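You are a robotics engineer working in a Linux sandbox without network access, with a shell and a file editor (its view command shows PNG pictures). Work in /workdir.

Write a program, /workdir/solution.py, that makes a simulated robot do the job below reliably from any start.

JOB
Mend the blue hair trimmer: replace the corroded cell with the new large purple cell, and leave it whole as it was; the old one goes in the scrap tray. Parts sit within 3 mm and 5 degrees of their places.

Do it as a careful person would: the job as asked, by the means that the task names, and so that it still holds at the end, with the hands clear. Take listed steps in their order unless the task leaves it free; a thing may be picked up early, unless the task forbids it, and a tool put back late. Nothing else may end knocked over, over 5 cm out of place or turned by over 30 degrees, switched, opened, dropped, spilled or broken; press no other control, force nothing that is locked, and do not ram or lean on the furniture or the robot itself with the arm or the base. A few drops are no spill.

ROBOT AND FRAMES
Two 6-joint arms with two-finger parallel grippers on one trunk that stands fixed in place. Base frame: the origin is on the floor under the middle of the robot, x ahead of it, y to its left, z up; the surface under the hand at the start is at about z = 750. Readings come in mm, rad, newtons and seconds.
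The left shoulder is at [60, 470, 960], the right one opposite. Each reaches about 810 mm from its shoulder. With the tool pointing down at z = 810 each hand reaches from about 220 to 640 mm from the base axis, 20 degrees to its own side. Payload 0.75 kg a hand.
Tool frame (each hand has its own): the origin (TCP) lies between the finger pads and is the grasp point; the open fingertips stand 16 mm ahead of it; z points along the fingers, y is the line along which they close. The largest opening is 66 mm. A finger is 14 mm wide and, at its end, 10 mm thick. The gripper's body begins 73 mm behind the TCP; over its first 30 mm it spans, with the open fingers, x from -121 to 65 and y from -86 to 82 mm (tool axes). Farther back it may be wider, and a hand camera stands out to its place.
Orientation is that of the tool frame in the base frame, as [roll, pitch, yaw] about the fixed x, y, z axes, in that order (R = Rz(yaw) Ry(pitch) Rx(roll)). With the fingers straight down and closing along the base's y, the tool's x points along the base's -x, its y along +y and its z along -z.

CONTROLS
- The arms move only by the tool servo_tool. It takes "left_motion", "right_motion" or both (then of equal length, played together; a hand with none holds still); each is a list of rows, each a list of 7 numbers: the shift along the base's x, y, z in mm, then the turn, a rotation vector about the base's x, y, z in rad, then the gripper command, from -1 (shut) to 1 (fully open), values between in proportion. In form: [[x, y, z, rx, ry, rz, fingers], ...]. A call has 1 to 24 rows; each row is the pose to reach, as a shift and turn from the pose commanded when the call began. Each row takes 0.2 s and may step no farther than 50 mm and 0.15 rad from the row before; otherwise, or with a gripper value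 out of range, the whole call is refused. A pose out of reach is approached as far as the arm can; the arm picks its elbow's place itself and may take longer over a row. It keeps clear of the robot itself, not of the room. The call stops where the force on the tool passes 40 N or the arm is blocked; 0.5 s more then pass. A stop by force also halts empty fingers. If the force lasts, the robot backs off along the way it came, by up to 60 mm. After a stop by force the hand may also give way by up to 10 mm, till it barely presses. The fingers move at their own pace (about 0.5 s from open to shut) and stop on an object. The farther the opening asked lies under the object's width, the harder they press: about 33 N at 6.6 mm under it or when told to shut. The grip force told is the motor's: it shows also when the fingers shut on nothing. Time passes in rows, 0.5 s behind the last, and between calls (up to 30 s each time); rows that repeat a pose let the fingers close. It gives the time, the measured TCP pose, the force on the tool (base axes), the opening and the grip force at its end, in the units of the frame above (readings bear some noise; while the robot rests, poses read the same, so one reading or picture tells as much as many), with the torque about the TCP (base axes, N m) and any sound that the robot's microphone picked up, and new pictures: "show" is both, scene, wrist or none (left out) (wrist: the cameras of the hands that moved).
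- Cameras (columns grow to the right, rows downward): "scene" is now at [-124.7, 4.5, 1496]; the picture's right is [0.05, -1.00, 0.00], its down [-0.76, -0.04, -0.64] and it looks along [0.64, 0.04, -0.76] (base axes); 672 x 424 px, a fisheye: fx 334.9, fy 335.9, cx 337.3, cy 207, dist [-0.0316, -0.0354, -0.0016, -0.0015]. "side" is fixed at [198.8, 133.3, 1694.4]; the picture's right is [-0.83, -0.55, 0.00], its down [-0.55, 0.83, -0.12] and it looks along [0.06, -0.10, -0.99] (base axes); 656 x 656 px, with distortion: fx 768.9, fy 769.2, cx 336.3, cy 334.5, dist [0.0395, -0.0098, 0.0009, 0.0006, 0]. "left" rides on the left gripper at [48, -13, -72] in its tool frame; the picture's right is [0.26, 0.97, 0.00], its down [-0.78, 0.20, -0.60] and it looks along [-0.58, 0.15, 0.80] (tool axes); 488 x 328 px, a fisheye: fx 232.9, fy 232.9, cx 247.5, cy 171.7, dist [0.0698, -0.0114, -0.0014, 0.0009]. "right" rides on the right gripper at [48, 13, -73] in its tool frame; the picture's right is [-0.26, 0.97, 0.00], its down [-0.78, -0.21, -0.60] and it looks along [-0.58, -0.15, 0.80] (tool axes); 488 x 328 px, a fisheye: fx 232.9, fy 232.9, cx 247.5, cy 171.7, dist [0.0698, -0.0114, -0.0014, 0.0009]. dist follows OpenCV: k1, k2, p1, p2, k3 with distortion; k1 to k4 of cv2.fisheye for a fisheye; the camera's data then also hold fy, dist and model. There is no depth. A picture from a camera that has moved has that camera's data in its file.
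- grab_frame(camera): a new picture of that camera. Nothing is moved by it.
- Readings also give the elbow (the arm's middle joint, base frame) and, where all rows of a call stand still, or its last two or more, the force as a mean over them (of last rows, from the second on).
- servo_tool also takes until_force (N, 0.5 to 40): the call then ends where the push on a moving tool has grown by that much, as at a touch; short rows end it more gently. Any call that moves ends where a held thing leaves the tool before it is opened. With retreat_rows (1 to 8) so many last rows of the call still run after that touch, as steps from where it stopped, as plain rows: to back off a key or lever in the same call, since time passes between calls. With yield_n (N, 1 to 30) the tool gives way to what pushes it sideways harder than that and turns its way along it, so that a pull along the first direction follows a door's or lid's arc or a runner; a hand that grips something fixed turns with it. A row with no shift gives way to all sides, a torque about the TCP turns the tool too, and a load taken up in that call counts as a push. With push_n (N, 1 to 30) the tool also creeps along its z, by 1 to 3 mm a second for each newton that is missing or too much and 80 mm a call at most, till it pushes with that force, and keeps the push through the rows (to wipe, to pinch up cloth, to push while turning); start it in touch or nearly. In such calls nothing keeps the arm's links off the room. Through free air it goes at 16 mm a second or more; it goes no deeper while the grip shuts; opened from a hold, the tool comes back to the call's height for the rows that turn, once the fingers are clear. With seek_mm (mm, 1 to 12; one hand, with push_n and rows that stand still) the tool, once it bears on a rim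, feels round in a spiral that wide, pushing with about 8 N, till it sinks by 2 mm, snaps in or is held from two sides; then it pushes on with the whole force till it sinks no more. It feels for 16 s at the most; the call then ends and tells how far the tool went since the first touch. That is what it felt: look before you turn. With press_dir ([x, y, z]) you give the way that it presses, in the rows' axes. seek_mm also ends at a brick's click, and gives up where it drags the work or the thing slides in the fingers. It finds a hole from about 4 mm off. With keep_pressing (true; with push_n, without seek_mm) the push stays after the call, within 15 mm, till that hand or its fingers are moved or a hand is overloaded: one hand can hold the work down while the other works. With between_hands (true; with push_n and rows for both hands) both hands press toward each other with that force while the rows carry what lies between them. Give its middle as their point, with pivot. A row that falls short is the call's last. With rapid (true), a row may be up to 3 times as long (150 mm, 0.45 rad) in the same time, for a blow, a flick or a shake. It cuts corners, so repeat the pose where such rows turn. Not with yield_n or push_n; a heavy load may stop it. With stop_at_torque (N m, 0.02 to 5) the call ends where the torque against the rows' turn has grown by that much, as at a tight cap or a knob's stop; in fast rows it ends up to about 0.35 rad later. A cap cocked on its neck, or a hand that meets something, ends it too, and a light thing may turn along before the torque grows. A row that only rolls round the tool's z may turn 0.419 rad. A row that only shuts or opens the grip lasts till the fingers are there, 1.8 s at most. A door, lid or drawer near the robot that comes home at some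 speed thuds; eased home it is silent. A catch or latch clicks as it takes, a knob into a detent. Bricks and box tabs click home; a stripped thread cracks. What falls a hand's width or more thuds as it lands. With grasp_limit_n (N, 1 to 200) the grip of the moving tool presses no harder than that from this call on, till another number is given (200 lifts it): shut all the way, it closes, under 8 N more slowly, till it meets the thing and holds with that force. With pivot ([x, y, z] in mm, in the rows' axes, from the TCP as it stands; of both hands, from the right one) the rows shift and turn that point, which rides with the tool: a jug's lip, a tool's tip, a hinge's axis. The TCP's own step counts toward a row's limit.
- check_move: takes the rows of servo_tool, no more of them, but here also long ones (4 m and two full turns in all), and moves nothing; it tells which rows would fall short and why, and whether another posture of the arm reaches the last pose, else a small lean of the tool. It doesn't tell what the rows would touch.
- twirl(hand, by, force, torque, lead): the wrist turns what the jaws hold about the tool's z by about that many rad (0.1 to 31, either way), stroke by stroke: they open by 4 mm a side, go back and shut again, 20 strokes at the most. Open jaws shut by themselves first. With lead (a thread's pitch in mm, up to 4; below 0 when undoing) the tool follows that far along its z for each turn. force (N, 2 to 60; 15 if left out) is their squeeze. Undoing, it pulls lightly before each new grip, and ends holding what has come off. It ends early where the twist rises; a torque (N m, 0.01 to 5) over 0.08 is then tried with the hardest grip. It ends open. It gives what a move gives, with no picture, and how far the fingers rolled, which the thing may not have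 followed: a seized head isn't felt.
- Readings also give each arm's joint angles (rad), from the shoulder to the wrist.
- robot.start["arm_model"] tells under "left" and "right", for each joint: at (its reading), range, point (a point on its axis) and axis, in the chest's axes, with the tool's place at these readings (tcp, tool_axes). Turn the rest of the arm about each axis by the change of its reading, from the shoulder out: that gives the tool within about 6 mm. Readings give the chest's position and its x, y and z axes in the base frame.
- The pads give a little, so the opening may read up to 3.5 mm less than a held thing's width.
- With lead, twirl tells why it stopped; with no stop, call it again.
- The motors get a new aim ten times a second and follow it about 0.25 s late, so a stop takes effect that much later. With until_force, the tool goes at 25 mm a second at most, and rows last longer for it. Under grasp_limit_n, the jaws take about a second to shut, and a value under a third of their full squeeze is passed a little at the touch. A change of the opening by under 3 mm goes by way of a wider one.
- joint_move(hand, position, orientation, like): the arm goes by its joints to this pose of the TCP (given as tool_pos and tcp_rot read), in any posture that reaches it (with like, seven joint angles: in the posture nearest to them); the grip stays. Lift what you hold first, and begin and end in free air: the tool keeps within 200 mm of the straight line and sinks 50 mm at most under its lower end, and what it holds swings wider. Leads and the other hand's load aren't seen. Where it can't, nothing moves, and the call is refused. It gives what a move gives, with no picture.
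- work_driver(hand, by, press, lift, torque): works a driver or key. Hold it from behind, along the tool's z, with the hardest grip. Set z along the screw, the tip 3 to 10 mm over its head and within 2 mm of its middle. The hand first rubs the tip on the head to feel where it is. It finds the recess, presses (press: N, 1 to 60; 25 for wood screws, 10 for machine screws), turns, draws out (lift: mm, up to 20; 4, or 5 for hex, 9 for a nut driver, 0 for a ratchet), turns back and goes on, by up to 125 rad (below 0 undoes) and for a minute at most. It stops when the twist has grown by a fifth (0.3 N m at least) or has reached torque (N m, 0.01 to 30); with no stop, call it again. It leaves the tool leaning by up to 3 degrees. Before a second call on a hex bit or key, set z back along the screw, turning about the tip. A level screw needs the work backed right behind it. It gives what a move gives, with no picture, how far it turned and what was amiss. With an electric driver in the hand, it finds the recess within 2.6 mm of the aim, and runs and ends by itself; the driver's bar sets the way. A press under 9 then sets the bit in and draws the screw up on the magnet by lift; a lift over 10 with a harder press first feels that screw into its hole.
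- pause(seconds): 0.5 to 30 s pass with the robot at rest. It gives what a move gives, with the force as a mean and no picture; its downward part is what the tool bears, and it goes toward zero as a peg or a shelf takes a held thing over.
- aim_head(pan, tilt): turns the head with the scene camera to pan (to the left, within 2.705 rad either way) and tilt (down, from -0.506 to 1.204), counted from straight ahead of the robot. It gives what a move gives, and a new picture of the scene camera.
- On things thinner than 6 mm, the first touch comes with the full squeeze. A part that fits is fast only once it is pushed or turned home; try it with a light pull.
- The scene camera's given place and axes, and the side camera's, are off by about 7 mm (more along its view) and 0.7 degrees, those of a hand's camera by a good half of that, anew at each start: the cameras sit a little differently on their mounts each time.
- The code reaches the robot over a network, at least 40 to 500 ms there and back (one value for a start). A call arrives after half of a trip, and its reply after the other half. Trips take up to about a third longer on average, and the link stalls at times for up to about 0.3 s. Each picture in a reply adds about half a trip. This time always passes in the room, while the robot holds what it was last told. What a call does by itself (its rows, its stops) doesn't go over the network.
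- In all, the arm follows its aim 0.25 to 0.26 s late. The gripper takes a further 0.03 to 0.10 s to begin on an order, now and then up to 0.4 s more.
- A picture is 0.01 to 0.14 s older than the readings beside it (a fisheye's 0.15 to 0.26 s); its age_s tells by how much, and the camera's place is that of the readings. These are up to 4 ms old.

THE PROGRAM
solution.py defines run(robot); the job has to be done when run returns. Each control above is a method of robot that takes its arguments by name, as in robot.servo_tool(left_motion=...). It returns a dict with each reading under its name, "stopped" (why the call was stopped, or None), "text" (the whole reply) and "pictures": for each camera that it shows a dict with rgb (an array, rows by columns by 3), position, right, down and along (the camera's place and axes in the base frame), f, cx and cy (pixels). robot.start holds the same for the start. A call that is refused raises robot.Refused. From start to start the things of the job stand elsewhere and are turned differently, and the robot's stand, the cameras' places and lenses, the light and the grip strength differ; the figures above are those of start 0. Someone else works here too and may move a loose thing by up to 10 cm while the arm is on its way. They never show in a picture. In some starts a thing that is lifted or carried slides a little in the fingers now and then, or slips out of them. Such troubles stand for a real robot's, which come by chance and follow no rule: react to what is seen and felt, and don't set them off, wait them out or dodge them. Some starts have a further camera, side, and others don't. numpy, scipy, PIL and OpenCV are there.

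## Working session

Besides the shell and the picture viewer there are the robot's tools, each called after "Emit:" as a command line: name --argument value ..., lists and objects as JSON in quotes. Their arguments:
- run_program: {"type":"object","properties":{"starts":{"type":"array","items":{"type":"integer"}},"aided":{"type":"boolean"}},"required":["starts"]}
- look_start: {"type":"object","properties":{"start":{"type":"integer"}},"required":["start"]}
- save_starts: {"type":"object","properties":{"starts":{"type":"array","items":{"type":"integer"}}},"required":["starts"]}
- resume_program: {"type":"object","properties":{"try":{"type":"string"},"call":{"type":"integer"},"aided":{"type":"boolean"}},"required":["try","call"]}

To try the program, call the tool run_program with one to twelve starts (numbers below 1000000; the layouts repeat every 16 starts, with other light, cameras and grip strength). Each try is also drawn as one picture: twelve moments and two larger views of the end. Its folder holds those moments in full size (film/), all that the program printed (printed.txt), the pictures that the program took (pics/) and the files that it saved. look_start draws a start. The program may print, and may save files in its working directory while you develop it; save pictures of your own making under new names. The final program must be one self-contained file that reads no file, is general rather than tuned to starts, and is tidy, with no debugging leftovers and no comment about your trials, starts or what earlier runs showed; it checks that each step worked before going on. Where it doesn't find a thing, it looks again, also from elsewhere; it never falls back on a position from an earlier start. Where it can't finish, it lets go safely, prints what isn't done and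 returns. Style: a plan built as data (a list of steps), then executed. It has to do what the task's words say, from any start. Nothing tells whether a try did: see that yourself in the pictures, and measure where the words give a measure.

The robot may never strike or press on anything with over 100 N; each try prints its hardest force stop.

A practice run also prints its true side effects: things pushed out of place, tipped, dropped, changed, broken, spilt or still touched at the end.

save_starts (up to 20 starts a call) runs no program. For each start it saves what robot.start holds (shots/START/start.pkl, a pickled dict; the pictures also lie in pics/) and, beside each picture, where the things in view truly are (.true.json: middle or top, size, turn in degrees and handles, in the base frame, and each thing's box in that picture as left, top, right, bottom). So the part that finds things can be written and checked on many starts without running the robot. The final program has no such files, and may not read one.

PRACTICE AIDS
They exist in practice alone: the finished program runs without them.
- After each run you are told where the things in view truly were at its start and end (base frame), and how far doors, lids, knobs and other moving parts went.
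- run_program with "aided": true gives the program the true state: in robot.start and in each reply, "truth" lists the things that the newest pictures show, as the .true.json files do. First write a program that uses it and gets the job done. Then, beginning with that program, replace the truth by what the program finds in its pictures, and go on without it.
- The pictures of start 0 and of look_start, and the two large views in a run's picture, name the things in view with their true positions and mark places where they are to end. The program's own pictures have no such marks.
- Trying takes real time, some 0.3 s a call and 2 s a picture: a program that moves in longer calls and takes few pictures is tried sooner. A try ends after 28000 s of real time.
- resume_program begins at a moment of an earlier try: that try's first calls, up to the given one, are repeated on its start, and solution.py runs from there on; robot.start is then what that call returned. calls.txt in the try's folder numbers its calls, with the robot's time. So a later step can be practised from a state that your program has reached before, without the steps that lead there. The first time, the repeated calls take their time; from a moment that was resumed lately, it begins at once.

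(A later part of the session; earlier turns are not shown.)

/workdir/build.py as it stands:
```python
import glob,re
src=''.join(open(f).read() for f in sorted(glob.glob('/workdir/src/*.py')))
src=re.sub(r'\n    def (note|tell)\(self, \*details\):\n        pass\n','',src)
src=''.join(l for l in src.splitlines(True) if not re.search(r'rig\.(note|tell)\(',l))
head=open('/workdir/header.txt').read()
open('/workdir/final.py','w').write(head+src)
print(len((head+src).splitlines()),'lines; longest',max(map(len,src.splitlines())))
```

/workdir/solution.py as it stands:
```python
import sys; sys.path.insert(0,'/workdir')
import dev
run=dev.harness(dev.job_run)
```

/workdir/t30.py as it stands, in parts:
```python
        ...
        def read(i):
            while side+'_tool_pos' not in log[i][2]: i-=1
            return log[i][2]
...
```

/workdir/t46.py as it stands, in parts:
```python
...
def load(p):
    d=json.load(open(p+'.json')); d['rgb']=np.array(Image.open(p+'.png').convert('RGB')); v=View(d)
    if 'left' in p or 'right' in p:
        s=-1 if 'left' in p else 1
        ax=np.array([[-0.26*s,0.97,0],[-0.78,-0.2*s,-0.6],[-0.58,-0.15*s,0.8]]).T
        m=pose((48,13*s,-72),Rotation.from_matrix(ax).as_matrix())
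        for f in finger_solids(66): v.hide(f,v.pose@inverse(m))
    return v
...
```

```bash
cd /workdir && sed -n '/STEP take_cover_off/,/STEP scrap_old/p' runs/051_start119/out.txt | cut -c1-190 | tail -42; for f in runs/04[0-9]*/out.txt runs/05*/out.txt; do a=$(grep -c "pull 45" $f); b=$(grep -c "heard.*pop" $f); [ "$a" != "$b" ] && echo $f $a $b; done
```

```text
STEP take_cover_off log 6 t 13.1
[6] plan l wide cost 3.2 at [5.  0.  4.5] axis [ 2.5 -0.  -9.7] roll 0 open 66.0 goal [358.   61.7] -106
[9] see l closed 0.92/129 at [355.7  76.2 751.2] -126.0 d=[5.8 1.3 1.2] [ 0.2 -1.7 -0.5] err=[-0.4 -1.5  1.4] [-1.  -0.9  0.4]
[11] see l closed 0.93/174 at [357.3  81.8 751. ] -125.5 d=[ 0.5 -0.7  1. ] [-0.4 -0.3  0.1] err=[0.4 1.8 1. ] [ 0.3 -1.8  0.8]
[17] see l closed 0.93/207 at [358.4  81.6 751.2] -126.5 d=[-0.   0.4  1.2] [ 0.3  0.9 -0.2] err=[1.2 1.6 0.1] [ 0.4 -1.8  0. ]
[22] at grasp l t=47.3 e=[-0.3 -0.4 -0.5] [-0.1  0.1 -0.1] F=[0.8 3.5 0.8] w=65.9 m=0.46
[23] gripped l t=49.2 e=[-0.1  0.  -0.6] [ 0.2 -0.   0.1] F=[1.3 5.3 2.1] w=45.0 m=0.46
[25] held l closed 0.99/188 d=[-0.2  0.2  0.8] [ 0.4  0.4 -0. ] w=45.0
[27] held l closed 0.90/170 d=[-0.   0.  -0.1] [ 0.2  0.  -0. ] w=45.0
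[28] lower 14 l t=56.9 e=[ 0.7  1.2 10.8] [ 0.4 -0.3 -0.3] F=[ 0.2 -0.6 -0.4] w=45.0 m=0.48
[29] lower 7 l t=58.2 e=[0.5 1.3 4.5] [ 0.4 -0.2 -0.3] F=[0.2 0.1 0. ] w=45.0 m=0.47
[30] lower 3 l t=59.5 e=[0.5 0.9 1.2] [ 0.1 -0.   0.1] F=[-0.2 -2.4 -0.1] w=45.0 m=0.47
[31] lower -1 l t=60.9 e=[-0.5 -0.4 -0.1] [ 0.  -0.   0.2] F=[3.8 5.8 3.9] w=45.0 m=0.46
[32] lower -5 l t=62.2 e=[-1.6 -2.4 -0.6] [-0.6  0.4  0.4] F=[ 1.  -0.8 12.8] w=45.0 m=0.46
[37] see l closed 0.92/132 at [360.4  59.5 747.8] -105.1 d=[ 1.4  2.8 -2.2] [ 0.2 -0.3  0.4] err=[ 1.   1.9 -0.9] [ 0.1 -1.6  0.3]
[40] see l closed 0.94/68 at [357.8  56.9 752.2] -105.1 d=[4.4 0.4 2.2] [ 0.1 -2.7  0.3] err=[-0.7  3.3  1.2] [ 0.3 -1.5 -0. ]
[42] see l closed 0.79/101 at [358.6  60.5 752.8] -105.0 d=[0.8 0.3 2.8] [-0.1 -1.7  0.5] err=[-0.1  5.8  2. ] [ 0.9 -1.8 -0.1]
[47] see l closed 0.84/113 at [358.   60.9 752. ] -105.4 d=[ 0.6 -0.4  2. ] [ 0.  -0.8 -0. ] err=[-0.1  5.7  1. ] [ 1.4 -2.  -0.3]
[50] at grasp l t=95.5 e=[0.2 0.4 0.4] [-0.  -0.   0.1] F=[1.5 3.3 1.6] w=66.1 m=0.49
[51] gripped l t=97.2 e=[-0.3 -0.2  0.6] [-0.   0.  -0.1] F=[2.6 3.9 2. ] w=41.2 m=0.49
[54] see r closed 0.97/160 at [358.1  49.8 748.3] -107.1 d=[11.3  2.6 -1.7] [-2.8 -0.7 -1.7] err=[0. 0. 0.] [0. 0. 0.]
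[56] see r closed 0.97/189 at [359.5  59.1 749.9] -105.7 d=[ 0.9  0.9 -0.1] [-0.8  0.2 -0.1] err=[-2.7  9.8  1.5] [ 0.2 -2.   1.6]
[63] see r closed 0.98/194 at [359.2  59.5 750.4] -106.1 d=[0.6 0.3 0.4] [-0.4  0.4 -0.4] err=[-3.9 11.2  1.5] [-0.2 -2.6  1.5]
[68] at grasp r t=126.5 e=[ 1.1  0.4 -1.5] [ 0.1 -0.3  0. ] F=[-6.1  1.7 -1.6] w=65.9 m=0.31
[69] gripped r t=128.3 e=[ 1.   0.  -1.3] [-0.  -0.3 -0.2] F=[-5.4  2.2 -0.6] w=44.9 m=0.30
[70] pull 5 r t=129.6 e=[ 0.1 -0.2  0.2] [0. 0. 0.] F=[-12.4   3.4  -2.6] w=44.9 m=0.30
[71] pull 10 r t=131.1 e=[ 1.4 -1.4  0.5] [-0.2 -0.5  0. ] F=[-11.6   3.5  -3.9] w=44.9 m=0.30
[72] pull 16 r t=132.7 e=[ 3.6 -2.4  1.3] [-0.4 -1.1  0.1] F=[-10.6   2.3  -7.3] w=44.9 m=0.29
[73] pull 24 r t=134.6 e=[ 0.5  0.5 21.3] [-0.2 -0.6 -0. ] F=[-3.5  1.4 -3.8] w=44.9 m=0.27
[74] pull 45.0 r t=136.4 e=[ 2.   0.7 40.2] [ 0.  -0.6 -0.1] F=[-7.6  2.8 -3.1] w=44.9 m=0.26
[82] held r cover 0.94/163 d=[-0.8 -0.2  0.8] [-0.1  0.7 -0.2] w=44.9
[82] plan r wide cost 5.5 at [-24.5   0.1  18.8] axis [-4.7 -0.  -8.8] roll 0.0 open 66.0 goal [ 458.2 -163.5] -96
[84] held r cover 0.97/167 d=[-0.1  0.   0. ] [-0.   0.2  0. ] w=44.9
[85] lower 14 r t=160.0 e=[ 1.2 -0.8 12.2] [-0.6 -0.1 -0.3] F=[-0.4 -0.   0.9] w=44.9 m=0.45
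[86] lower 7 r t=161.3 e=[ 1.1 -1.2  5.2] [-0.7 -0.2 -0.1] F=[ 0.6 -0.6  1.2] w=44.9 m=0.44
[87] lower 3 r t=162.6 e=[-0.6  0.   4.5] [-0.1  0.2 -0.2] F=[ 2.  -0.9  4.1] w=44.9 m=0.43
[88] lower -1 r t=164.0 e=[-1.1  0.9  4.3] [ 0.4  0.5 -0.1] F=[ 1.6 -0.5  9.2] w=44.9 m=0.42
[93] see r cover 1.00/151 at [ 459.9 -158.   743.8] -95.8 d=[-5.7  1.1  3.5] [0.5 1.3 0.4] err=[-4.1 11.9  1.1] [-0.4 -2.8  1.7]
STEP scrap_old_cell log 93 t 171.2
runs/040_start50/out.txt 5 4
runs/040_start57/out.txt 1 2
runs/040_start59/out.txt 3 2
runs/041_start62/out.txt 0 2
runs/043_start60/out.txt 1 2
runs/043_start62/out.txt 0 2
runs/043_start68/out.txt 1 2
runs/044_start103/out.txt 2 3
runs/044_start107/out.txt 1 2
runs/044_start98/out.txt 2 3
runs/045_start100/out.txt 1 2
runs/045_start60/out.txt 1 2
runs/045_start62/out.txt 0 1
runs/045_start97/out.txt 1 2
runs/046_start100/out.txt 1 3
runs/046_start105/out.txt 2 3
runs/046_start60/out.txt 2 3
runs/046_start62/out.txt 2 3
runs/046_start97/out.txt 2 3
runs/051_start119/out.txt 2 1
```

```bash
cd /workdir && cat > t64.py <<'EOF'
import pickle,glob,re,collections
s,log=pickle.load(open('runs/051_start119/log.pkl','rb'))
for i in range(70,76):
    n,k,r=log[i]; print(i+1,n,r.get('t'),r.get('heard'),[x for x in r['text'].split('\n') if not x.startswith(('left_','right_','t:','chest','head'))])
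EOF
python t64.py; ls runs | tail -70 | tr '\n' ' '; grep -h "heard" runs/0[345]*/out.txt | sed 's/.*heard/heard/' | cut -c1-50 | sort | uniq -c | sort -rn | head -20
```

```text
71 servo_tool 131.1 None ["right joints allow a turn about the tool's z of: [0.349, -5.76]"]
72 servo_tool 132.7 None ["right joints allow a turn about the tool's z of: [0.349, -5.76]"]
73 servo_tool 134.6 None ["right joints allow a turn about the tool's z of: [0.349, -5.76]"]
74 servo_tool 136.4 None ["right joints allow a turn about the tool's z of: [0.349, -5.76]"]
75 servo_tool 138.1 None ["left joints allow a turn about the tool's z of: [4.363, -1.745]"]
76 servo_tool 139.8 None ["left joints allow a turn about the tool's z of: [4.363, -1.745]"]
039_start51 039_start52 039_start55 039_start57 039_start58 039_start59 040_start50 040_start57 040_start58 040_start59 041_start50 041_start57 041_start59 041_start60 041_start61 041_start62 042_start64 042_start65 042_start66 042_start67 043_start60 043_start62 043_start64 043_start68 043_start69 043_start71 044_start100 044_start101 044_start102 044_start103 044_start104 044_start105 044_start106 044_start107 044_start96 044_start97 044_start98 044_start99 045_start100 045_start106 045_start60 045_start62 045_start97 045_start99 046_start100 046_start105 046_start60 046_start62 046_start97 047_start108 047_start109 047_start110 047_start111 047_start112 047_start113 047_start114 047_start115 047_start116 047_start117 047_start118 047_start119 048_start113 048_start118 048_start119 049_start113 050_start113 051_start111 051_start113 051_start118 051_start119     177 heard: pop']
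    142 heard: snap']
      3 heard: snap', 'hardest press of base, trunk or arm
      2 heard: thud']
      2 heard: snap', 'stops so far: 2, the hardest at 50 
      2 heard: pop', 'hardest press of base, trunk or arm 
      1 heard: thud, thud, thud']
      1 heard: pop', 'stops so far: 2, the hardest at 50 N
      1 heard: pop', 'stopped in row 4 (right hand): the h
```

```bash
cd /workdir && python build.py && cp final.py solution.py && cp final.py bak/final_0110.py && python -c "import ast;ast.parse(open('solution.py').read())"
```

```text
1918 lines; longest 119
```

Emit:
run_program --starts '[120,121,122,123,124,125,126,127,128,129,130,131]'

```text
start 120: the program ran to its end; ended at 598 s after 306 calls; force stops 0; side effects: none; picture: runs/052_start120/film.png
truly, at the start (base frame, mm): large trimmer shell middle [423.0, -24.0, 764.0], turned -129.0 degrees; large purple cell middle [387.0, 131.0, 759.0], turned 36.0 degrees; blue trimmer cover middle [412.0, -37.0, 769.0], turned -129.0 degrees; scrap tray top [430.0, -185.0, 754.0], turned -90.0 degrees; scrap tray middle [430.0, -185.0, 762.0], turned -90.0 degrees; flux brush middle [618.0, -253.0, 754.0], turned -92.0 degrees; stubby screwdriver middle [618.0, -410.0, 766.0], turned 95.0 degrees; flux tin lid middle [684.0, -248.0, 768.0], turned 90.0 degrees; flux tin middle [684.0, -248.0, 761.0], turned 90.0 degrees; computer mouse middle [685.0, -350.0, 772.0], turned 174.0 degrees; contact cleaner nozzle middle [684.0, -516.0, 964.0], slid to -0.0 (shut 0.0, open 3.0); brass wool pot middle [684.0, -168.0, 766.0], turned 90.0 degrees; new parts tray middle [425.0, 220.0, 756.0], turned -90.0 degrees; contact cleaner can middle [684.0, -508.0, 853.0], turned 90.0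 degrees; battery cell middle [655.0, -80.0, 759.0], turned 180.0 degrees; clear tape roll middle [682.0, -448.0, 762.0], turned 90.0 degrees
truly, at the end (base frame, mm): large trimmer shell middle [421.0, -17.0, 764.0], turned -131.0 degrees; large trimmer motor middle [442.0, 7.0, 763.0], turned -131.0 degrees; switch board middle [419.0, -19.0, 764.0], turned -131.0 degrees; large purple cell middle [387.0, -57.0, 763.0], turned -131.0 degrees; blue trimmer cover middle [410.0, -30.0, 769.0], turned -131.0 degrees; corroded cell middle [434.0, -183.0, 763.0], turned -90.0 degrees; scrap tray top [430.0, -185.0, 754.0], turned -90.0 degrees; new parts tray middle [425.0, 220.0, 756.0], turned -90.0 degrees; scrap tray middle [430.0, -185.0, 762.0], turned -90.0 degrees; stubby screwdriver middle [618.0, -410.0, 766.0], turned 95.0 degrees; flux brush middle [618.0, -253.0, 754.0], turned -92.0 degrees; contact cleaner nozzle middle [684.0, -516.0, 964.0], slid to -0.0 (shut 0.0, open 3.0); cell charger plug middle [675.0, 327.0, 806.0], turned 0.0 degrees; contact cleaner can middle [684.0, -508.0, 853.0], turned 90.0 degrees
truly, parts that move: contact cleaner nozzle slides from 0 (shut) to 3 (open) mm: -0 at the start, -0 to -0 on the way, -0 at the end; charger button slides from 0 (shut) to 1 (open) mm: -0 at the start, -0 to -0 on the way, -0 at the end; cell charger spring contact slides from -1 (shut) to 2 (open) mm: -0.6 at the start, -0.6 to -0.6 on the way, -0.6 at the end; cell tester spring contact slides from -1 (shut) to 2 (open) mm: -0.6 at the start, -0.6 to -0.6 on the way, -0.6 at the end; soldering iron button slides from 0 (shut) to 1 (open) mm: -0 at the start, -0 to -0 on the way, -0 at the end
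Done: the trimmer has its new cell and is closed; the corroded cell is in the scrap tray.

start 121: the program ran to its end; ended at 542 s after 278 calls; force stops 0; side effects: none; picture: runs/052_start121/film.png
truly, at the start (base frame, mm): large trimmer shell middle [387.0, -55.0, 764.0], turned -168.0 degrees; large purple cell middle [318.0, 45.0, 759.0], turned 77.0 degrees; blue trimmer cover middle [370.0, -59.0, 769.0], turned -168.0 degrees; scrap tray top [380.0, -235.0, 754.0], turned -90.0 degrees; new parts tray middle [375.0, 170.0, 756.0], turned -90.0 degrees; scrap tray middle [380.0, -235.0, 762.0], turned -90.0 degrees; flux brush middle [568.0, -303.0, 754.0], turned -92.0 degrees; cell charger plug middle [625.0, 277.0, 806.0], turned 0.0 degrees; battery cell middle [605.0, -46.0, 759.0], turned -180.0 degrees; cell charger cord middle [634.0, 185.0, 757.0]; charger button middle [658.0, 70.0, 775.0], slid to -0.0 (shut 0.0, open 1.0); battery cell middle [605.0, -130.0, 759.0], turned -180.0 degrees; brass wool pot middle [634.0, -218.0, 766.0], turned 90.0 degrees; flux tin lid middle [634.0, -298.0, 768.0], turned 90.0 degrees; battery cell middle [605.0, -88.0, 759.0], turned -180.0 degrees; spare cell tray middle [605.0, -90.0, 754.0], turned 90.0 degrees
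truly, at the end (base frame, mm): large trimmer shell middle [392.0, -44.0, 764.0], turned -172.0 degrees; large trimmer motor middle [423.0, -40.0, 763.0], turned -172.0 degrees; switch board middle [388.0, -45.0, 764.0], turned -172.0 degrees; large purple cell middle [339.0, -51.0, 763.0], turned -172.0 degrees; blue trimmer cover middle [374.0, -47.0, 769.0], turned -172.0 degrees; corroded cell middle [380.0, -232.0, 763.0], turned 90.0 degrees; scrap tray top [380.0, -235.0, 754.0], turned -90.0 degrees; scrap tray middle [380.0, -235.0, 762.0], turned -90.0 degrees; new parts tray middle [375.0, 170.0, 756.0], turned -90.0 degrees; stubby screwdriver middle [568.0, -460.0, 766.0], turned 95.0 degrees; flux brush middle [568.0, -303.0, 754.0], turned -92.0 degrees; contact cleaner nozzle middle [634.0, -566.0, 964.0], slid to -0.0 (shut 0.0, open 3.0); computer mouse middle [635.0, -400.0, 772.0], turned 174.0 degrees; contact cleaner can middle [634.0, -558.0, 853.0], turned 90.0 degrees; cell charger plug middle [625.0, 277.0, 806.0], turned 0.0 degrees; flux tin lid middle [634.0, -298.0, 768.0], turned 90.0 degrees
truly, parts that move: charger button slides from 0 (shut) to 1 (open) mm: -0 at the start, -0 to -0 on the way, -0 at the end; contact cleaner nozzle slides from 0 (shut) to 3 (open) mm: -0 at the start, -0 to -0 on the way, -0 at the end; cell charger spring contact slides from -1 (shut) to 2 (open) mm: -0.6 at the start, -0.6 to -0.6 on the way, -0.6 at the end; cell tester spring contact slides from -1 (shut) to 2 (open) mm: -0.6 at the start, -0.6 to -0.6 on the way, -0.6 at the end
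Trouble: stopped in row 1 (right hand): the held thing left the tool; the commanded pose is now the measured one
Done: the trimmer has its new cell and is closed; the corroded cell is in the scrap tray.

start 122: the program ran to its end; ended at 490 s after 275 calls; force stops 0; side effects: none; picture: runs/052_start122/film.png
truly, at the start (base frame, mm): large trimmer shell middle [396.0, -44.0, 764.0], turned -129.0 degrees; large purple cell middle [278.0, 6.0, 759.0], turned -82.0 degrees; blue trimmer cover middle [385.0, -58.0, 769.0], turned -129.0 degrees; scrap tray top [330.0, -235.0, 754.0], turned -90.0 degrees; new parts tray middle [325.0, 170.0, 756.0], turned -90.0 degrees; scrap tray middle [330.0, -235.0, 762.0], turned -90.0 degrees; cell charger plug middle [575.0, 277.0, 806.0], turned 0.0 degrees; cell charger cord middle [584.0, 185.0, 757.0]; charger button middle [608.0, 70.0, 775.0], slid to -0.0 (shut 0.0, open 1.0); battery cell middle [555.0, -46.0, 759.0], turned 180.0 degrees; cell charger spring contact middle [637.0, 62.0, 780.0], slid to -0.6 (shut -1.0, open 2.0); cell charger middle [620.0, 40.0, 768.0], turned -90.0 degrees; battery cell middle [555.0, -88.0, 759.0], turned 180.0 degrees; spare cell tray middle [555.0, -90.0, 754.0], turned 90.0 degrees; flux brush middle [518.0, -303.0, 754.0], turned -92.0 degrees; battery cell middle [555.0, -130.0, 759.0], turned 180.0 degrees
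truly, at the end (base frame, mm): large trimmer shell middle [395.0, -39.0, 764.0], turned -131.0 degrees; large trimmer motor middle [416.0, -15.0, 763.0], turned -131.0 degrees; switch board middle [393.0, -42.0, 764.0], turned -131.0 degrees; large purple cell middle [360.0, -79.0, 763.0], turned -130.0 degrees; blue trimmer cover middle [383.0, -52.0, 769.0], turned -131.0 degrees; corroded cell middle [338.0, -234.0, 763.0], turned -91.0 degrees; scrap tray top [330.0, -235.0, 754.0], turned -90.0 degrees; scrap tray middle [330.0, -235.0, 762.0], turned -90.0 degrees; new parts tray middle [325.0, 170.0, 756.0], turned -90.0 degrees; stubby screwdriver middle [518.0, -460.0, 766.0], turned 95.0 degrees; flux brush middle [518.0, -303.0, 754.0], turned -92.0 degrees; contact cleaner nozzle middle [584.0, -566.0, 964.0], slid to -0.0 (shut 0.0, open 3.0); computer mouse middle [585.0, -400.0, 772.0], turned 174.0 degrees; contact cleaner can middle [584.0, -558.0, 853.0], turned 90.0 degrees; cell charger plug middle [575.0, 277.0, 806.0], turned 0.0 degrees; flux tin lid middle [584.0, -298.0, 768.0], turned 90.0 degrees
truly, parts that move: charger button slides from 0 (shut) to 1 (open) mm: -0 at the start, -0 to -0 on the way, -0 at the end; cell charger spring contact slides from -1 (shut) to 2 (open) mm: -0.6 at the start, -0.6 to -0.6 on the way, -0.6 at the end; contact cleaner nozzle slides from 0 (shut) to 3 (open) mm: -0 at the start, -0 to -0 on the way, -0 at the end; soldering iron button slides from 0 (shut) to 1 (open) mm: -0 at the start, -0 to -0 on the way, -0 at the end
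Done: the trimmer has its new cell and is closed; the corroded cell is in the scrap tray.

start 123: the program ran to its end; ended at 517 s after 346 calls; force stops 0; side effects: none; picture: runs/052_start123/film.png
truly, at the start (base frame, mm): large trimmer shell middle [488.0, 88.0, 764.0], turned -133.0 degrees; large purple cell middle [556.0, 223.0, 759.0], turned 82.0 degrees; blue trimmer cover middle [476.0, 75.0, 769.0], turned -133.0 degrees; scrap tray top [430.0, -85.0, 754.0], turned -90.0 degrees; scrap tray middle [430.0, -85.0, 762.0], turned -90.0 degrees; new parts tray middle [425.0, 320.0, 756.0], turned -90.0 degrees
truly, at the end (base frame, mm): large trimmer shell middle [486.0, 82.0, 764.0], turned -135.0 degrees; large purple cell middle [449.0, 45.0, 763.0], turned -136.0 degrees; blue trimmer cover middle [474.0, 70.0, 769.0], turned -135.0 degrees; corroded cell middle [433.0, -82.0, 763.0], turned -89.0 degrees; scrap tray top [430.0, -85.0, 754.0], turned -90.0 degrees; new parts tray middle [425.0, 320.0, 756.0], turned -90.0 degrees; stubby screwdriver middle [618.0, -310.0, 766.0], turned 95.0 degrees; contact cleaner nozzle middle [684.0, -416.0, 964.0], slid to -0.0 (shut 0.0, open 3.0); scrap tray middle [430.0, -85.0, 762.0], turned -90.0 degrees; contact cleaner can middle [684.0, -408.0, 853.0], turned 90.0 degrees; cell charger plug middle [675.0, 427.0, 806.0], turned 0.0 degrees; stiff cleaning brush middle [622.0, -582.0, 754.0], turned 93.0 degrees
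truly, parts that move: contact cleaner nozzle slides from 0 (shut) to 3 (open) mm: -0 at the start, -0 to -0 on the way, -0 at the end; charger button slides from 0 (shut) to 1 (open) mm: -0 at the start, -0 to -0 on the way, -0 at the end; cell charger spring contact slides from -1 (shut) to 2 (open) mm: -0.6 at the start, -0.6 to -0.6 on the way, -0.6 at the end; soldering iron button slides from 0 (shut) to 1 (open) mm: -0 at the start, -0 to -0 on the way, -0 at the end
Trouble: the fingers don't get round the trimmer
Done: the trimmer has its new cell and is closed; the corroded cell is in the scrap tray.

start 124: the program ran to its end; ended at 1182 s after 655 calls; force stops 0; side effects: none; picture: runs/052_start124/film.png
truly, at the start (base frame, mm): large trimmer shell middle [405.0, 95.0, 764.0], turned -118.0 degrees; large purple cell middle [296.0, 244.0, 759.0], turned 116.0 degrees; blue trimmer cover middle [397.0, 80.0, 769.0], turned -118.0 degrees; scrap tray top [380.0, -135.0, 754.0], turned -90.0 degrees; scrap tray middle [380.0, -135.0, 762.0], turned -90.0 degrees; new parts tray middle [375.0, 270.0, 756.0], turned -90.0 degrees; battery cell middle [605.0, -30.0, 759.0], turned 180.0 degrees; flux brush middle [568.0, -203.0, 754.0], turned -92.0 degrees; battery cell middle [605.0, 12.0, 759.0], turned 180.0 degrees; spare cell tray middle [605.0, 10.0, 754.0], turned 90.0 degrees; battery cell middle [605.0, 54.0, 759.0], turned 180.0 degrees; brass wool pot middle [634.0, -118.0, 766.0], turned 90.0 degrees; cell charger plug middle [625.0, 377.0, 806.0], turned 0.0 degrees; flux tin lid middle [634.0, -198.0, 768.0], turned 90.0 degrees; cell charger cord middle [634.0, 285.0, 757.0]; flux tin middle [634.0,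 -198.0, 761.0], turned 90.0 degrees
truly, at the end (base frame, mm): large trimmer shell middle [508.0, 264.0, 764.0], turned -104.0 degrees; large trimmer motor middle [515.0, 295.0, 763.0], turned -104.0 degrees; switch board middle [507.0, 261.0, 764.0], turned -104.0 degrees; large purple cell middle [496.0, 213.0, 763.0], turned -103.0 degrees; blue trimmer cover middle [503.0, -76.0, 760.0], turned -91.0 degrees; corroded cell middle [383.0, -132.0, 763.0], turned 88.0 degrees; scrap tray top [380.0, -135.0, 754.0], turned -90.0 degrees; new parts tray middle [375.0, 270.0, 756.0], turned -90.0 degrees; scrap tray middle [380.0, -135.0, 762.0], turned -90.0 degrees; stubby screwdriver middle [568.0, -360.0, 766.0], turned 95.0 degrees; contact cleaner nozzle middle [634.0, -466.0, 964.0], slid to -0.0 (shut 0.0, open 3.0); cell charger plug middle [625.0, 377.0, 806.0], turned 0.0 degrees; contact cleaner can middle [634.0, -458.0, 853.0], turned 90.0 degrees; flux brush middle [568.0, -203.0, 754.0], turned -92.0 degrees; clear tape roll middle [632.0, -398.0, 762.0], turned 90.0 degrees; cell charger cord middle [634.0, 285.0, 757.0]
truly, parts that move: soldering iron button slides from 0 (shut) to 1 (open) mm: -0 at the start, -0 to -0 on the way, -0 at the end; contact cleaner nozzle slides from 0 (shut) to 3 (open) mm: -0 at the start, -0 to -0 on the way, -0 at the end; charger button slides from 0 (shut) to 1 (open) mm: -0 at the start, -0 to -0 on the way, -0 at the end; cell charger spring contact slides from -1 (shut) to 2 (open) mm: -0.6 at the start, -0.6 to -0.6 on the way, -0.6 at the end
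Trouble: the new cell doesn't snap in
Trouble: the fingers don't get round the new cell
Trouble: the fingers don't get round the new cell
Trouble: there was no room for the fingers round the new cell
Trouble: the trimmer isn't where it was
Trouble: the new cell isn't where it was
Trouble: the fingers don't get round the new cell
Trouble: there was no room for the fingers round the new cell
Trouble: the fingers don't get round the new cell
Trouble: there was no room for the fingers round the new cell
Trouble: there was no room for the fingers round the new cell
Trouble: there was no room for the fingers round the new cell
Trouble: there was no room for the fingers round the new cell
Not done: fit the new cell; put the cover back on; put the trimmer back where it lay; take the hands clear

start 125: the program ran to its end; ended at 312 s after 195 calls; force stops 0; side effects: none; picture: runs/052_start125/film.png
truly, at the start (base frame, mm): large trimmer shell middle [388.0, -22.0, 764.0], turned -84.0 degrees; large purple cell middle [314.0, -13.0, 759.0], turned -111.0 degrees; blue trimmer cover middle [390.0, -40.0, 769.0], turned -84.0 degrees; scrap tray top [380.0, -235.0, 754.0], turned -90.0 degrees; scrap tray middle [380.0, -235.0, 762.0], turned -90.0 degrees; new parts tray middle [375.0, 170.0, 756.0], turned -90.0 degrees; flux brush middle [568.0, -303.0, 754.0], turned -92.0 degrees; battery cell middle [605.0, -130.0, 759.0], turned -180.0 degrees; battery cell middle [605.0, -88.0, 759.0], turned -180.0 degrees; spare cell tray middle [605.0, -90.0, 754.0], turned 90.0 degrees; brass wool pot middle [634.0, -218.0, 766.0], turned 90.0 degrees; battery cell middle [605.0, -46.0, 759.0], turned -180.0 degrees; flux tin lid middle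 [634.0, -298.0, 768.0], turned 90.0 degrees; flux tin middle [634.0, -298.0, 761.0], turned 90.0 degrees; cell charger plug middle [625.0, 277.0, 806.0], turned 0.0 degrees; cell charger cord middle [634.0, 185.0, 757.0]
truly, at the end (base frame, mm): large trimmer shell middle [380.0, -24.0, 764.0], turned -86.0 degrees; large trimmer motor middle [378.0, 8.0, 763.0], turned -86.0 degrees; switch board middle [380.0, -27.0, 764.0], turned -86.0 degrees; large purple cell middle [384.0, -76.0, 763.0], turned -85.0 degrees; blue trimmer cover middle [382.0, -41.0, 769.0], turned -86.0 degrees; corroded cell middle [382.0, -232.0, 763.0], turned -91.0 degrees; scrap tray top [380.0, -235.0, 754.0], turned -90.0 degrees; scrap tray middle [380.0, -235.0, 762.0], turned -90.0 degrees; new parts tray middle [375.0, 170.0, 756.0], turned -90.0 degrees; stubby screwdriver middle [568.0, -460.0, 766.0], turned 95.0 degrees; flux brush middle [568.0, -303.0, 754.0], turned -92.0 degrees; contact cleaner nozzle middle [634.0, -566.0, 964.0], slid to -0.0 (shut 0.0, open 3.0); cell charger plug middle [625.0, 277.0, 806.0], turned 0.0 degrees; contact cleaner can middle [634.0, -558.0, 853.0], turned 90.0 degrees; computer mouse middle [635.0, -400.0, 772.0], turned 174.0 degrees; clear tape roll middle [632.0, -498.0, 762.0], turned 90.0 degrees
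truly, parts that move: contact cleaner nozzle slides from 0 (shut) to 3 (open) mm: -0 at the start, -0 to -0 on the way, -0 at the end; charger button slides from 0 (shut) to 1 (open) mm: -0 at the start, -0 to -0 on the way, -0 at the end; cell charger spring contact slides from -1 (shut) to 2 (open) mm: -0.6 at the start, -0.6 to -0.6 on the way, -0.6 at the end; cell tester spring contact slides from -1 (shut) to 2 (open) mm: -0.6 at the start, -0.6 to -0.6 on the way, -0.6 at the end
Done: the trimmer has its new cell and is closed; the corroded cell is in the scrap tray.

start 126: the program ran to its end; ended at 408 s after 209 calls; force stops 0; side effects: none; picture: runs/052_start126/film.png
truly, at the start (base frame, mm): large trimmer shell middle [427.0, 4.0, 764.0], turned -103.0 degrees; large purple cell middle [542.0, -110.0, 759.0], turned 77.0 degrees; blue trimmer cover middle [423.0, -12.0, 769.0], turned -103.0 degrees; scrap tray top [430.0, -235.0, 754.0], turned -90.0 degrees; scrap tray middle [430.0, -235.0, 762.0], turned -90.0 degrees; new parts tray middle [425.0, 170.0, 756.0], turned -90.0 degrees; flux brush middle [618.0, -303.0, 754.0], turned -92.0 degrees; flux tin lid middle [684.0, -298.0, 768.0], turned 90.0 degrees; brass wool pot middle [684.0, -218.0, 766.0], turned 90.0 degrees; flux tin middle [684.0, -298.0, 761.0], turned 90.0 degrees; battery cell middle [655.0, -130.0, 759.0], turned 180.0 degrees; stubby screwdriver middle [618.0, -460.0, 766.0], turned 95.0 degrees; computer mouse middle [685.0, -400.0, 772.0], turned 174.0 degrees; battery cell middle [655.0, -88.0, 759.0], turned 180.0 degrees; spare cell tray middle [655.0, -90.0, 754.0], turned 90.0 degrees; soldering iron button middle [754.0,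 -268.0, 794.0], slid to -0.0 (shut 0.0, open 1.0)
truly, at the end (base frame, mm): large trimmer shell middle [418.0, 14.0, 764.0], turned -109.0 degrees; large trimmer motor middle [429.0, 44.0, 763.0], turned -109.0 degrees; switch board middle [417.0, 11.0, 764.0], turned -109.0 degrees; large purple cell middle [401.0, -35.0, 763.0], turned -109.0 degrees; blue trimmer cover middle [412.0, -2.0, 769.0], turned -109.0 degrees; corroded cell middle [430.0, -234.0, 763.0], turned -89.0 degrees; scrap tray top [430.0, -235.0, 754.0], turned -90.0 degrees; scrap tray middle [430.0, -235.0, 762.0], turned -90.0 degrees; new parts tray middle [425.0, 170.0, 756.0], turned -90.0 degrees; stubby screwdriver middle [618.0, -460.0, 766.0], turned 95.0 degrees; flux brush middle [618.0, -303.0, 754.0], turned -92.0 degrees
truly, parts that move: soldering iron button slides from 0 (shut) to 1 (open) mm: -0 at the start, -0 to -0 on the way, -0 at the end; contact cleaner nozzle slides from 0 (shut) to 3 (open) mm: -0 at the start, -0 to -0 on the way, -0 at the end; charger button slides from 0 (shut) to 1 (open) mm: -0 at the start, -0 to -0 on the way, -0 at the end
Done: the trimmer has its new cell and is closed; the corroded cell is in the scrap tray.

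start 127: the program ran to its end; ended at 458 s after 280 calls; force stops 0; side effects: none; picture: runs/052_start127/film.png
truly, at the start (base frame, mm): large trimmer shell middle [400.0, 100.0, 764.0], turned -38.0 degrees; large purple cell middle [281.0, 388.0, 759.0], turned 149.0 degrees; blue trimmer cover middle [414.0, 89.0, 769.0], turned -38.0 degrees; scrap tray top [308.0, -48.0, 754.0], turned -179.0 degrees; cell charger plug middle [575.0, 377.0, 806.0], turned 0.0 degrees; new parts tray middle [325.0, 270.0, 756.0], turned -90.0 degrees; cell charger cord middle [584.0, 285.0, 757.0]; scrap tray middle [308.0, -48.0, 762.0], turned -179.0 degrees; charger button middle [608.0, 170.0, 775.0], slid to -0.0 (shut 0.0, open 1.0); cell charger middle [620.0, 140.0, 768.0], turned -90.0 degrees; battery cell middle [555.0, 54.0, 759.0], turned 180.0 degrees; battery cell middle [555.0, 12.0, 759.0], turned 180.0 degrees; spare cell tray middle [555.0, 10.0, 754.0], turned 90.0 degrees; battery cell middle [555.0, -30.0, 759.0], turned 180.0 degrees; flux brush middle [518.0, -203.0, 754.0], turned -92.0 degrees; brass wool pot middle [584.0, -118.0, 766.0], turned 90.0 degrees
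truly, at the end (base frame, mm): large trimmer shell middle [400.0, 99.0, 764.0], turned -37.0 degrees; large purple cell middle [443.0, 68.0, 763.0], turned -38.0 degrees; blue trimmer cover middle [414.0, 89.0, 769.0], turned -37.0 degrees; corroded cell middle [311.0, -48.0, 763.0], turned -17.0 degrees; scrap tray top [308.0, -48.0, 754.0], turned -179.0 degrees; new parts tray middle [325.0, 270.0, 756.0], turned -90.0 degrees; stubby screwdriver middle [518.0, -360.0, 766.0], turned 95.0 degrees; contact cleaner nozzle middle [584.0, -466.0, 964.0], slid to -0.0 (shut 0.0, open 3.0); cell charger plug middle [575.0, 377.0, 806.0], turned 0.0 degrees; contact cleaner can middle [584.0, -458.0, 853.0], turned 90.0 degrees; clear tape roll middle [582.0, -398.0, 762.0], turned 90.0 degrees; flux brush middle [518.0, -203.0, 754.0], turned -92.0 degrees; computer mouse middle [585.0, -300.0, 772.0], turned 174.0 degrees; cell charger cord middle [584.0, 285.0, 757.0]; scrap tray middle [308.0, -48.0, 762.0], turned -179.0 degrees; flux tin lid middle [584.0, -198.0, 768.0], turned 90.0 degrees
truly, parts that move: charger button slides from 0 (shut) to 1 (open) mm: -0 at the start, -0 to -0 on the way, -0 at the end; contact cleaner nozzle slides from 0 (shut) to 3 (open) mm: -0 at the start, -0 to -0 on the way, -0 at the end; cell charger spring contact slides from -1 (shut) to 2 (open) mm: -0.6 at the start, -0.6 to -0.6 on the way, -0.6 at the end; cell tester spring contact slides from -1 (shut) to 2 (open) mm: -0.6 at the start, -0.6 to -0.6 on the way, -0.6 at the end; soldering iron button slides from 0 (shut) to 1 (open) mm: -0 at the start, -0 to -0 on the way, -0 at the end
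Done: the trimmer has its new cell and is closed; the corroded cell is in the scrap tray.

start 128: the program ran to its end; ended at 569 s after 262 calls; force stops 0; side effects: none; picture: runs/052_start128/film.png
truly, at the start (base frame, mm): large trimmer shell middle [416.0, 159.0, 764.0], turned -58.0 degrees; large purple cell middle [293.0, 191.0, 759.0], turned 111.0 degrees; blue trimmer cover middle [425.0, 144.0, 769.0], turned -58.0 degrees; scrap tray top [313.0, -21.0, 754.0], turned 107.0 degrees; scrap tray middle [313.0, -21.0, 762.0], turned 107.0 degrees; battery cell middle [555.0, 20.0, 759.0], turned -180.0 degrees; battery cell middle [555.0, 62.0, 759.0], turned -180.0 degrees; flux brush middle [518.0, -153.0, 754.0], turned -92.0 degrees; spare cell tray middle [555.0, 60.0, 754.0], turned 90.0 degrees; brass wool pot middle [584.0, -68.0, 766.0], turned 90.0 degrees; battery cell middle [555.0, 104.0, 759.0], turned -180.0 degrees; new parts tray middle [325.0, 320.0, 756.0], turned -90.0 degrees; flux tin lid middle [584.0, -148.0, 768.0], turned 90.0 degrees; flux tin middle [584.0, -148.0, 761.0], turned 90.0 degrees; cell charger plug middle [575.0, 427.0, 806.0], turned 0.0 degrees; cell charger cord middle [584.0, 335.0, 757.0]
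truly, at the end (base frame, mm): large trimmer shell middle [406.0, 153.0, 764.0], turned -58.0 degrees; large purple cell middle [434.0, 109.0, 763.0], turned -58.0 degrees; blue trimmer cover middle [415.0, 139.0, 769.0], turned -57.0 degrees; corroded cell middle [314.0, -19.0, 763.0], turned 105.0 degrees; scrap tray top [313.0, -21.0, 754.0], turned 106.0 degrees; new parts tray middle [325.0, 320.0, 756.0], turned -90.0 degrees; contact cleaner nozzle middle [584.0, -416.0, 964.0], slid to -0.0 (shut 0.0, open 3.0); stubby screwdriver middle [518.0, -310.0, 766.0], turned 95.0 degrees; contact cleaner can middle [584.0, -408.0, 853.0], turned 90.0 degrees; cell charger plug middle [575.0, 427.0, 806.0], turned 0.0 degrees; clear tape roll middle [582.0, -348.0, 762.0], turned 90.0 degrees; cell charger cord middle [584.0, 335.0, 757.0]; computer mouse middle [585.0, -250.0, 772.0], turned 174.0 degrees; flux brush middle [518.0, -153.0, 754.0], turned -92.0 degrees; thermal pad blister pack middle [620.0, -485.0, 756.0], turned 78.0 degrees; charger button middle [608.0, 220.0, 775.0], slid to -0.0 (shut 0.0, open 1.0)
truly, parts that move: contact cleaner nozzle slides from 0 (shut) to 3 (open) mm: -0 at the start, -0 to -0 on the way, -0 at the end; charger button slides from 0 (shut) to 1 (open) mm: -0 at the start, -0 to -0 on the way, -0 at the end; cell tester spring contact slides from -1 (shut) to 2 (open) mm: -0.6 at the start, -0.6 to -0.6 on the way, -0.6 at the end
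Done: the trimmer has its new cell and is closed; the corroded cell is in the scrap tray.

start 129: the program ran to its end; ended at 481 s after 318 calls; force stops 0; side effects: none; picture: runs/052_start129/film.png
truly, at the start (base frame, mm): large trimmer shell middle [475.0, 71.0, 764.0], turned -90.0 degrees; large purple cell middle [374.0, 96.0, 759.0], turned 171.0 degrees; blue trimmer cover middle [475.0, 54.0, 769.0], turned -90.0 degrees; scrap tray top [380.0, -185.0, 754.0], turned -90.0 degrees; scrap tray middle [380.0, -185.0, 762.0], turned -90.0 degrees; new parts tray middle [375.0, 220.0, 756.0], turned -90.0 degrees; battery cell middle [605.0, -80.0, 759.0], turned -180.0 degrees; battery cell middle [605.0, -38.0, 759.0], turned -180.0 degrees; cell charger plug middle [625.0, 327.0, 806.0], turned 0.0 degrees; spare cell tray middle [605.0, -40.0, 754.0], turned 90.0 degrees; battery cell middle [605.0, 4.0, 759.0], turned -180.0 degrees; flux brush middle [568.0, -253.0, 754.0], turned -92.0 degrees; brass wool pot middle [634.0, -168.0, 766.0], turned 90.0 degrees; cell charger cord middle [634.0, 235.0, 757.0]; flux tin lid middle [634.0, -248.0, 768.0], turned 90.0 degrees; flux tin middle [634.0, -248.0, 761.0], turned 90.0 degrees
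truly, at the end (base frame, mm): large trimmer shell middle [475.0, 76.0, 764.0], turned -92.0 degrees; large purple cell middle [472.0, 23.0, 763.0], turned -93.0 degrees; blue trimmer cover middle [474.0, 59.0, 769.0], turned -92.0 degrees; corroded cell middle [386.0, -184.0, 763.0], turned 89.0 degrees; scrap tray top [380.0, -185.0, 754.0], turned -90.0 degrees; new parts tray middle [375.0, 220.0, 756.0], turned -90.0 degrees; scrap tray middle [380.0, -185.0, 762.0], turned -90.0 degrees; stubby screwdriver middle [568.0, -410.0, 766.0], turned 95.0 degrees; contact cleaner nozzle middle [634.0, -516.0, 964.0], slid to -0.0 (shut 0.0, open 3.0); flux brush middle [568.0, -253.0, 754.0], turned -92.0 degrees; contact cleaner can middle [634.0, -508.0, 853.0], turned 90.0 degrees; cell charger plug middle [625.0, 327.0, 806.0], turned 0.0 degrees; computer mouse middle [635.0, -350.0, 772.0], turned 174.0 degrees; clear tape roll middle [632.0, -448.0, 762.0], turned 90.0 degrees; flux tin lid middle [634.0, -248.0, 768.0], turned 90.0 degrees; flux tin middle [634.0, -248.0, 761.0], turned 90.0 degrees
truly, parts that move: soldering iron button slides from 0 (shut) to 1 (open) mm: -0 at the start, -0 to -0 on the way, -0 at the end; contact cleaner nozzle slides from 0 (shut) to 3 (open) mm: -0 at the start, -0 to -0 on the way, -0 at the end; charger button slides from 0 (shut) to 1 (open) mm: -0 at the start, -0 to -0 on the way, -0 at the end; cell charger spring contact slides from -1 (shut) to 2 (open) mm: -0.6 at the start, -0.6 to -0.6 on the way, -0.6 at the end; cell tester spring contact slides from -1 (shut) to 2 (open) mm: -0.6 at the start, -0.6 to -0.6 on the way, -0.6 at the end
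Done: the trimmer has its new cell and is closed; the corroded cell is in the scrap tray.

start 130: the program ran to its end; ended at 460 s after 277 calls; force stops 0; side effects: none; picture: runs/052_start130/film.png
truly, at the start (base frame, mm): large trimmer shell middle [459.0, 29.0, 764.0], turned -10.0 degrees; large purple cell middle [370.0, 303.0, 759.0], turned -55.0 degrees; blue trimmer cover middle [476.0, 26.0, 769.0], turned -10.0 degrees; scrap tray top [430.0, -185.0, 754.0], turned -90.0 degrees; new parts tray middle [425.0, 220.0, 756.0], turned -90.0 degrees; scrap tray middle [430.0, -185.0, 762.0], turned -90.0 degrees; cell charger plug middle [675.0, 327.0, 806.0], turned 0.0 degrees; cell charger cord middle [684.0, 235.0, 757.0]
truly, at the end (base frame, mm): large trimmer shell middle [458.0, 31.0, 764.0], turned -12.0 degrees; large purple cell middle [510.0, 20.0, 763.0], turned -13.0 degrees; blue trimmer cover middle [475.0, 28.0, 769.0], turned -12.0 degrees; corroded cell middle [433.0, -184.0, 763.0], turned 89.0 degrees; scrap tray top [430.0, -185.0, 754.0], turned -90.0 degrees; new parts tray middle [425.0, 220.0, 756.0], turned -90.0 degrees; scrap tray middle [430.0, -185.0, 762.0], turned -90.0 degrees; stubby screwdriver middle [618.0, -410.0, 766.0], turned 95.0 degrees; flux brush middle [618.0, -253.0, 754.0], turned -92.0 degrees; contact cleaner nozzle middle [684.0, -516.0, 964.0], slid to -0.0 (shut 0.0, open 3.0); cell charger plug middle [675.0, 327.0, 806.0], turned 0.0 degrees; contact cleaner can middle [684.0, -508.0, 853.0], turned 90.0 degrees
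truly, parts that move: contact cleaner nozzle slides from 0 (shut) to 3 (open) mm: -0 at the start, -0 to -0 on the way, -0 at the end; charger button slides from 0 (shut) to 1 (open) mm: -0 at the start, -0 to -0 on the way, -0 at the end; soldering iron button slides from 0 (shut) to 1 (open) mm: -0 at the start, -0 to -0 on the way, -0 at the end
Done: the trimmer has its new cell and is closed; the corroded cell is in the scrap tray.

start 131: the program ran to its end; ended at 480 s after 263 calls; force stops 0; side effects: none; picture: runs/052_start131/film.png
truly, at the start (base frame, mm): large trimmer shell middle [363.0, 41.0, 764.0], turned -57.0 degrees; large purple cell middle [230.0, 123.0, 759.0], turned 3.0 degrees; blue trimmer cover middle [373.0, 27.0, 769.0], turned -57.0 degrees; scrap tray top [280.0, -185.0, 754.0], turned -90.0 degrees; new parts tray middle [275.0, 220.0, 756.0], turned -90.0 degrees; scrap tray middle [280.0, -185.0, 762.0], turned -90.0 degrees; cell charger plug middle [525.0, 327.0, 806.0], turned 0.0 degrees; charger button middle [558.0, 120.0, 775.0], slid to -0.0 (shut 0.0, open 1.0); cell charger cord middle [534.0, 235.0, 757.0]; battery cell middle [505.0, 4.0, 759.0], turned -180.0 degrees; cell charger spring contact middle [587.0, 112.0, 780.0], slid to -0.6 (shut -1.0, open 2.0); cell charger middle [570.0, 90.0, 768.0], turned -90.0 degrees; battery cell middle [505.0, -80.0, 759.0], turned -180.0 degrees; battery cell middle [505.0, -38.0, 759.0], turned -180.0 degrees; spare cell tray middle [505.0, -40.0, 754.0], turned 90.0 degrees; flux brush middle [468.0, -253.0, 754.0], turned -92.0 degrees
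truly, at the end (base frame, mm): large trimmer shell middle [359.0, 46.0, 764.0], turned -55.0 degrees; large trimmer motor middle [341.0, 72.0, 763.0], turned -55.0 degrees; switch board middle [361.0, 43.0, 764.0], turned -55.0 degrees; large purple cell middle [389.0, 2.0, 763.0], turned -57.0 degrees; blue trimmer cover middle [369.0, 31.0, 769.0], turned -56.0 degrees; corroded cell middle [282.0, -182.0, 763.0], turned -50.0 degrees; scrap tray top [280.0, -185.0, 754.0], turned -90.0 degrees; new parts tray middle [275.0, 220.0, 756.0], turned -90.0 degrees; stubby screwdriver middle [468.0, -410.0, 766.0], turned 95.0 degrees; contact cleaner nozzle middle [534.0, -516.0, 964.0], slid to -0.0 (shut 0.0, open 3.0); scrap tray middle [280.0, -185.0, 762.0], turned -90.0 degrees; cell charger plug middle [525.0, 327.0, 806.0], turned 0.0 degrees; contact cleaner can middle [534.0, -508.0, 853.0], turned 90.0 degrees; flux brush middle [468.0, -253.0, 754.0], turned -92.0 degrees; computer mouse middle [535.0, -350.0, 772.0], turned 174.0 degrees; clear tape roll middle [532.0, -448.0, 762.0], turned 90.0 degrees
truly, parts that move: charger button slides from 0 (shut) to 1 (open) mm: -0 at the start, -0 to -0 on the way, -0 at the end; cell charger spring contact slides from -1 (shut) to 2 (open) mm: -0.6 at the start, -0.6 to -0.6 on the way, -0.6 at the end; contact cleaner nozzle slides from 0 (shut) to 3 (open) mm: -0 at the start, -0 to -0 on the way, -0 at the end; soldering iron button slides from 0 (shut) to 1 (open) mm: -0 at the start, -0 to -0 on the way, -0 at the end; cell tester spring contact slides from -1 (shut) to 2 (open) mm: -0.6 at the start, -0.6 to -0.6 on the way, -0.6 at the end
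Trouble: the new cell lies elsewhere
Done: the trimmer has its new cell and is closed; the corroded cell is in the scrap tray.
```

```bash
cd /workdir && ls runs/052_start124 runs/052_start124/film; head -5 runs/052_start124/calls.txt | cut -c1-250; grep -n -i -E "snap|pop|heard|thud" runs/052_start124/calls.txt | cut -c1-250 | head; wc -l runs/052_start124/calls.txt
```

```text
runs/052_start124:
calls.txt
film
film.png
pics
printed.txt
solution.py

runs/052_start124/film:
00_0s.png
01_43s.png
02_82s.png
03_132s.png
04_209s.png
05_342s.png
06_474s.png
07_690s.png
08_736s.png
09_841s.png
10_982s.png
11_1182s.png
1 1.8 s joint_move
2 4.0 s joint_move
3 5.5 s aim_head
4 5.9 s grab_frame
5 11.6 s servo_tool
655 runs/052_start124/calls.txt
```

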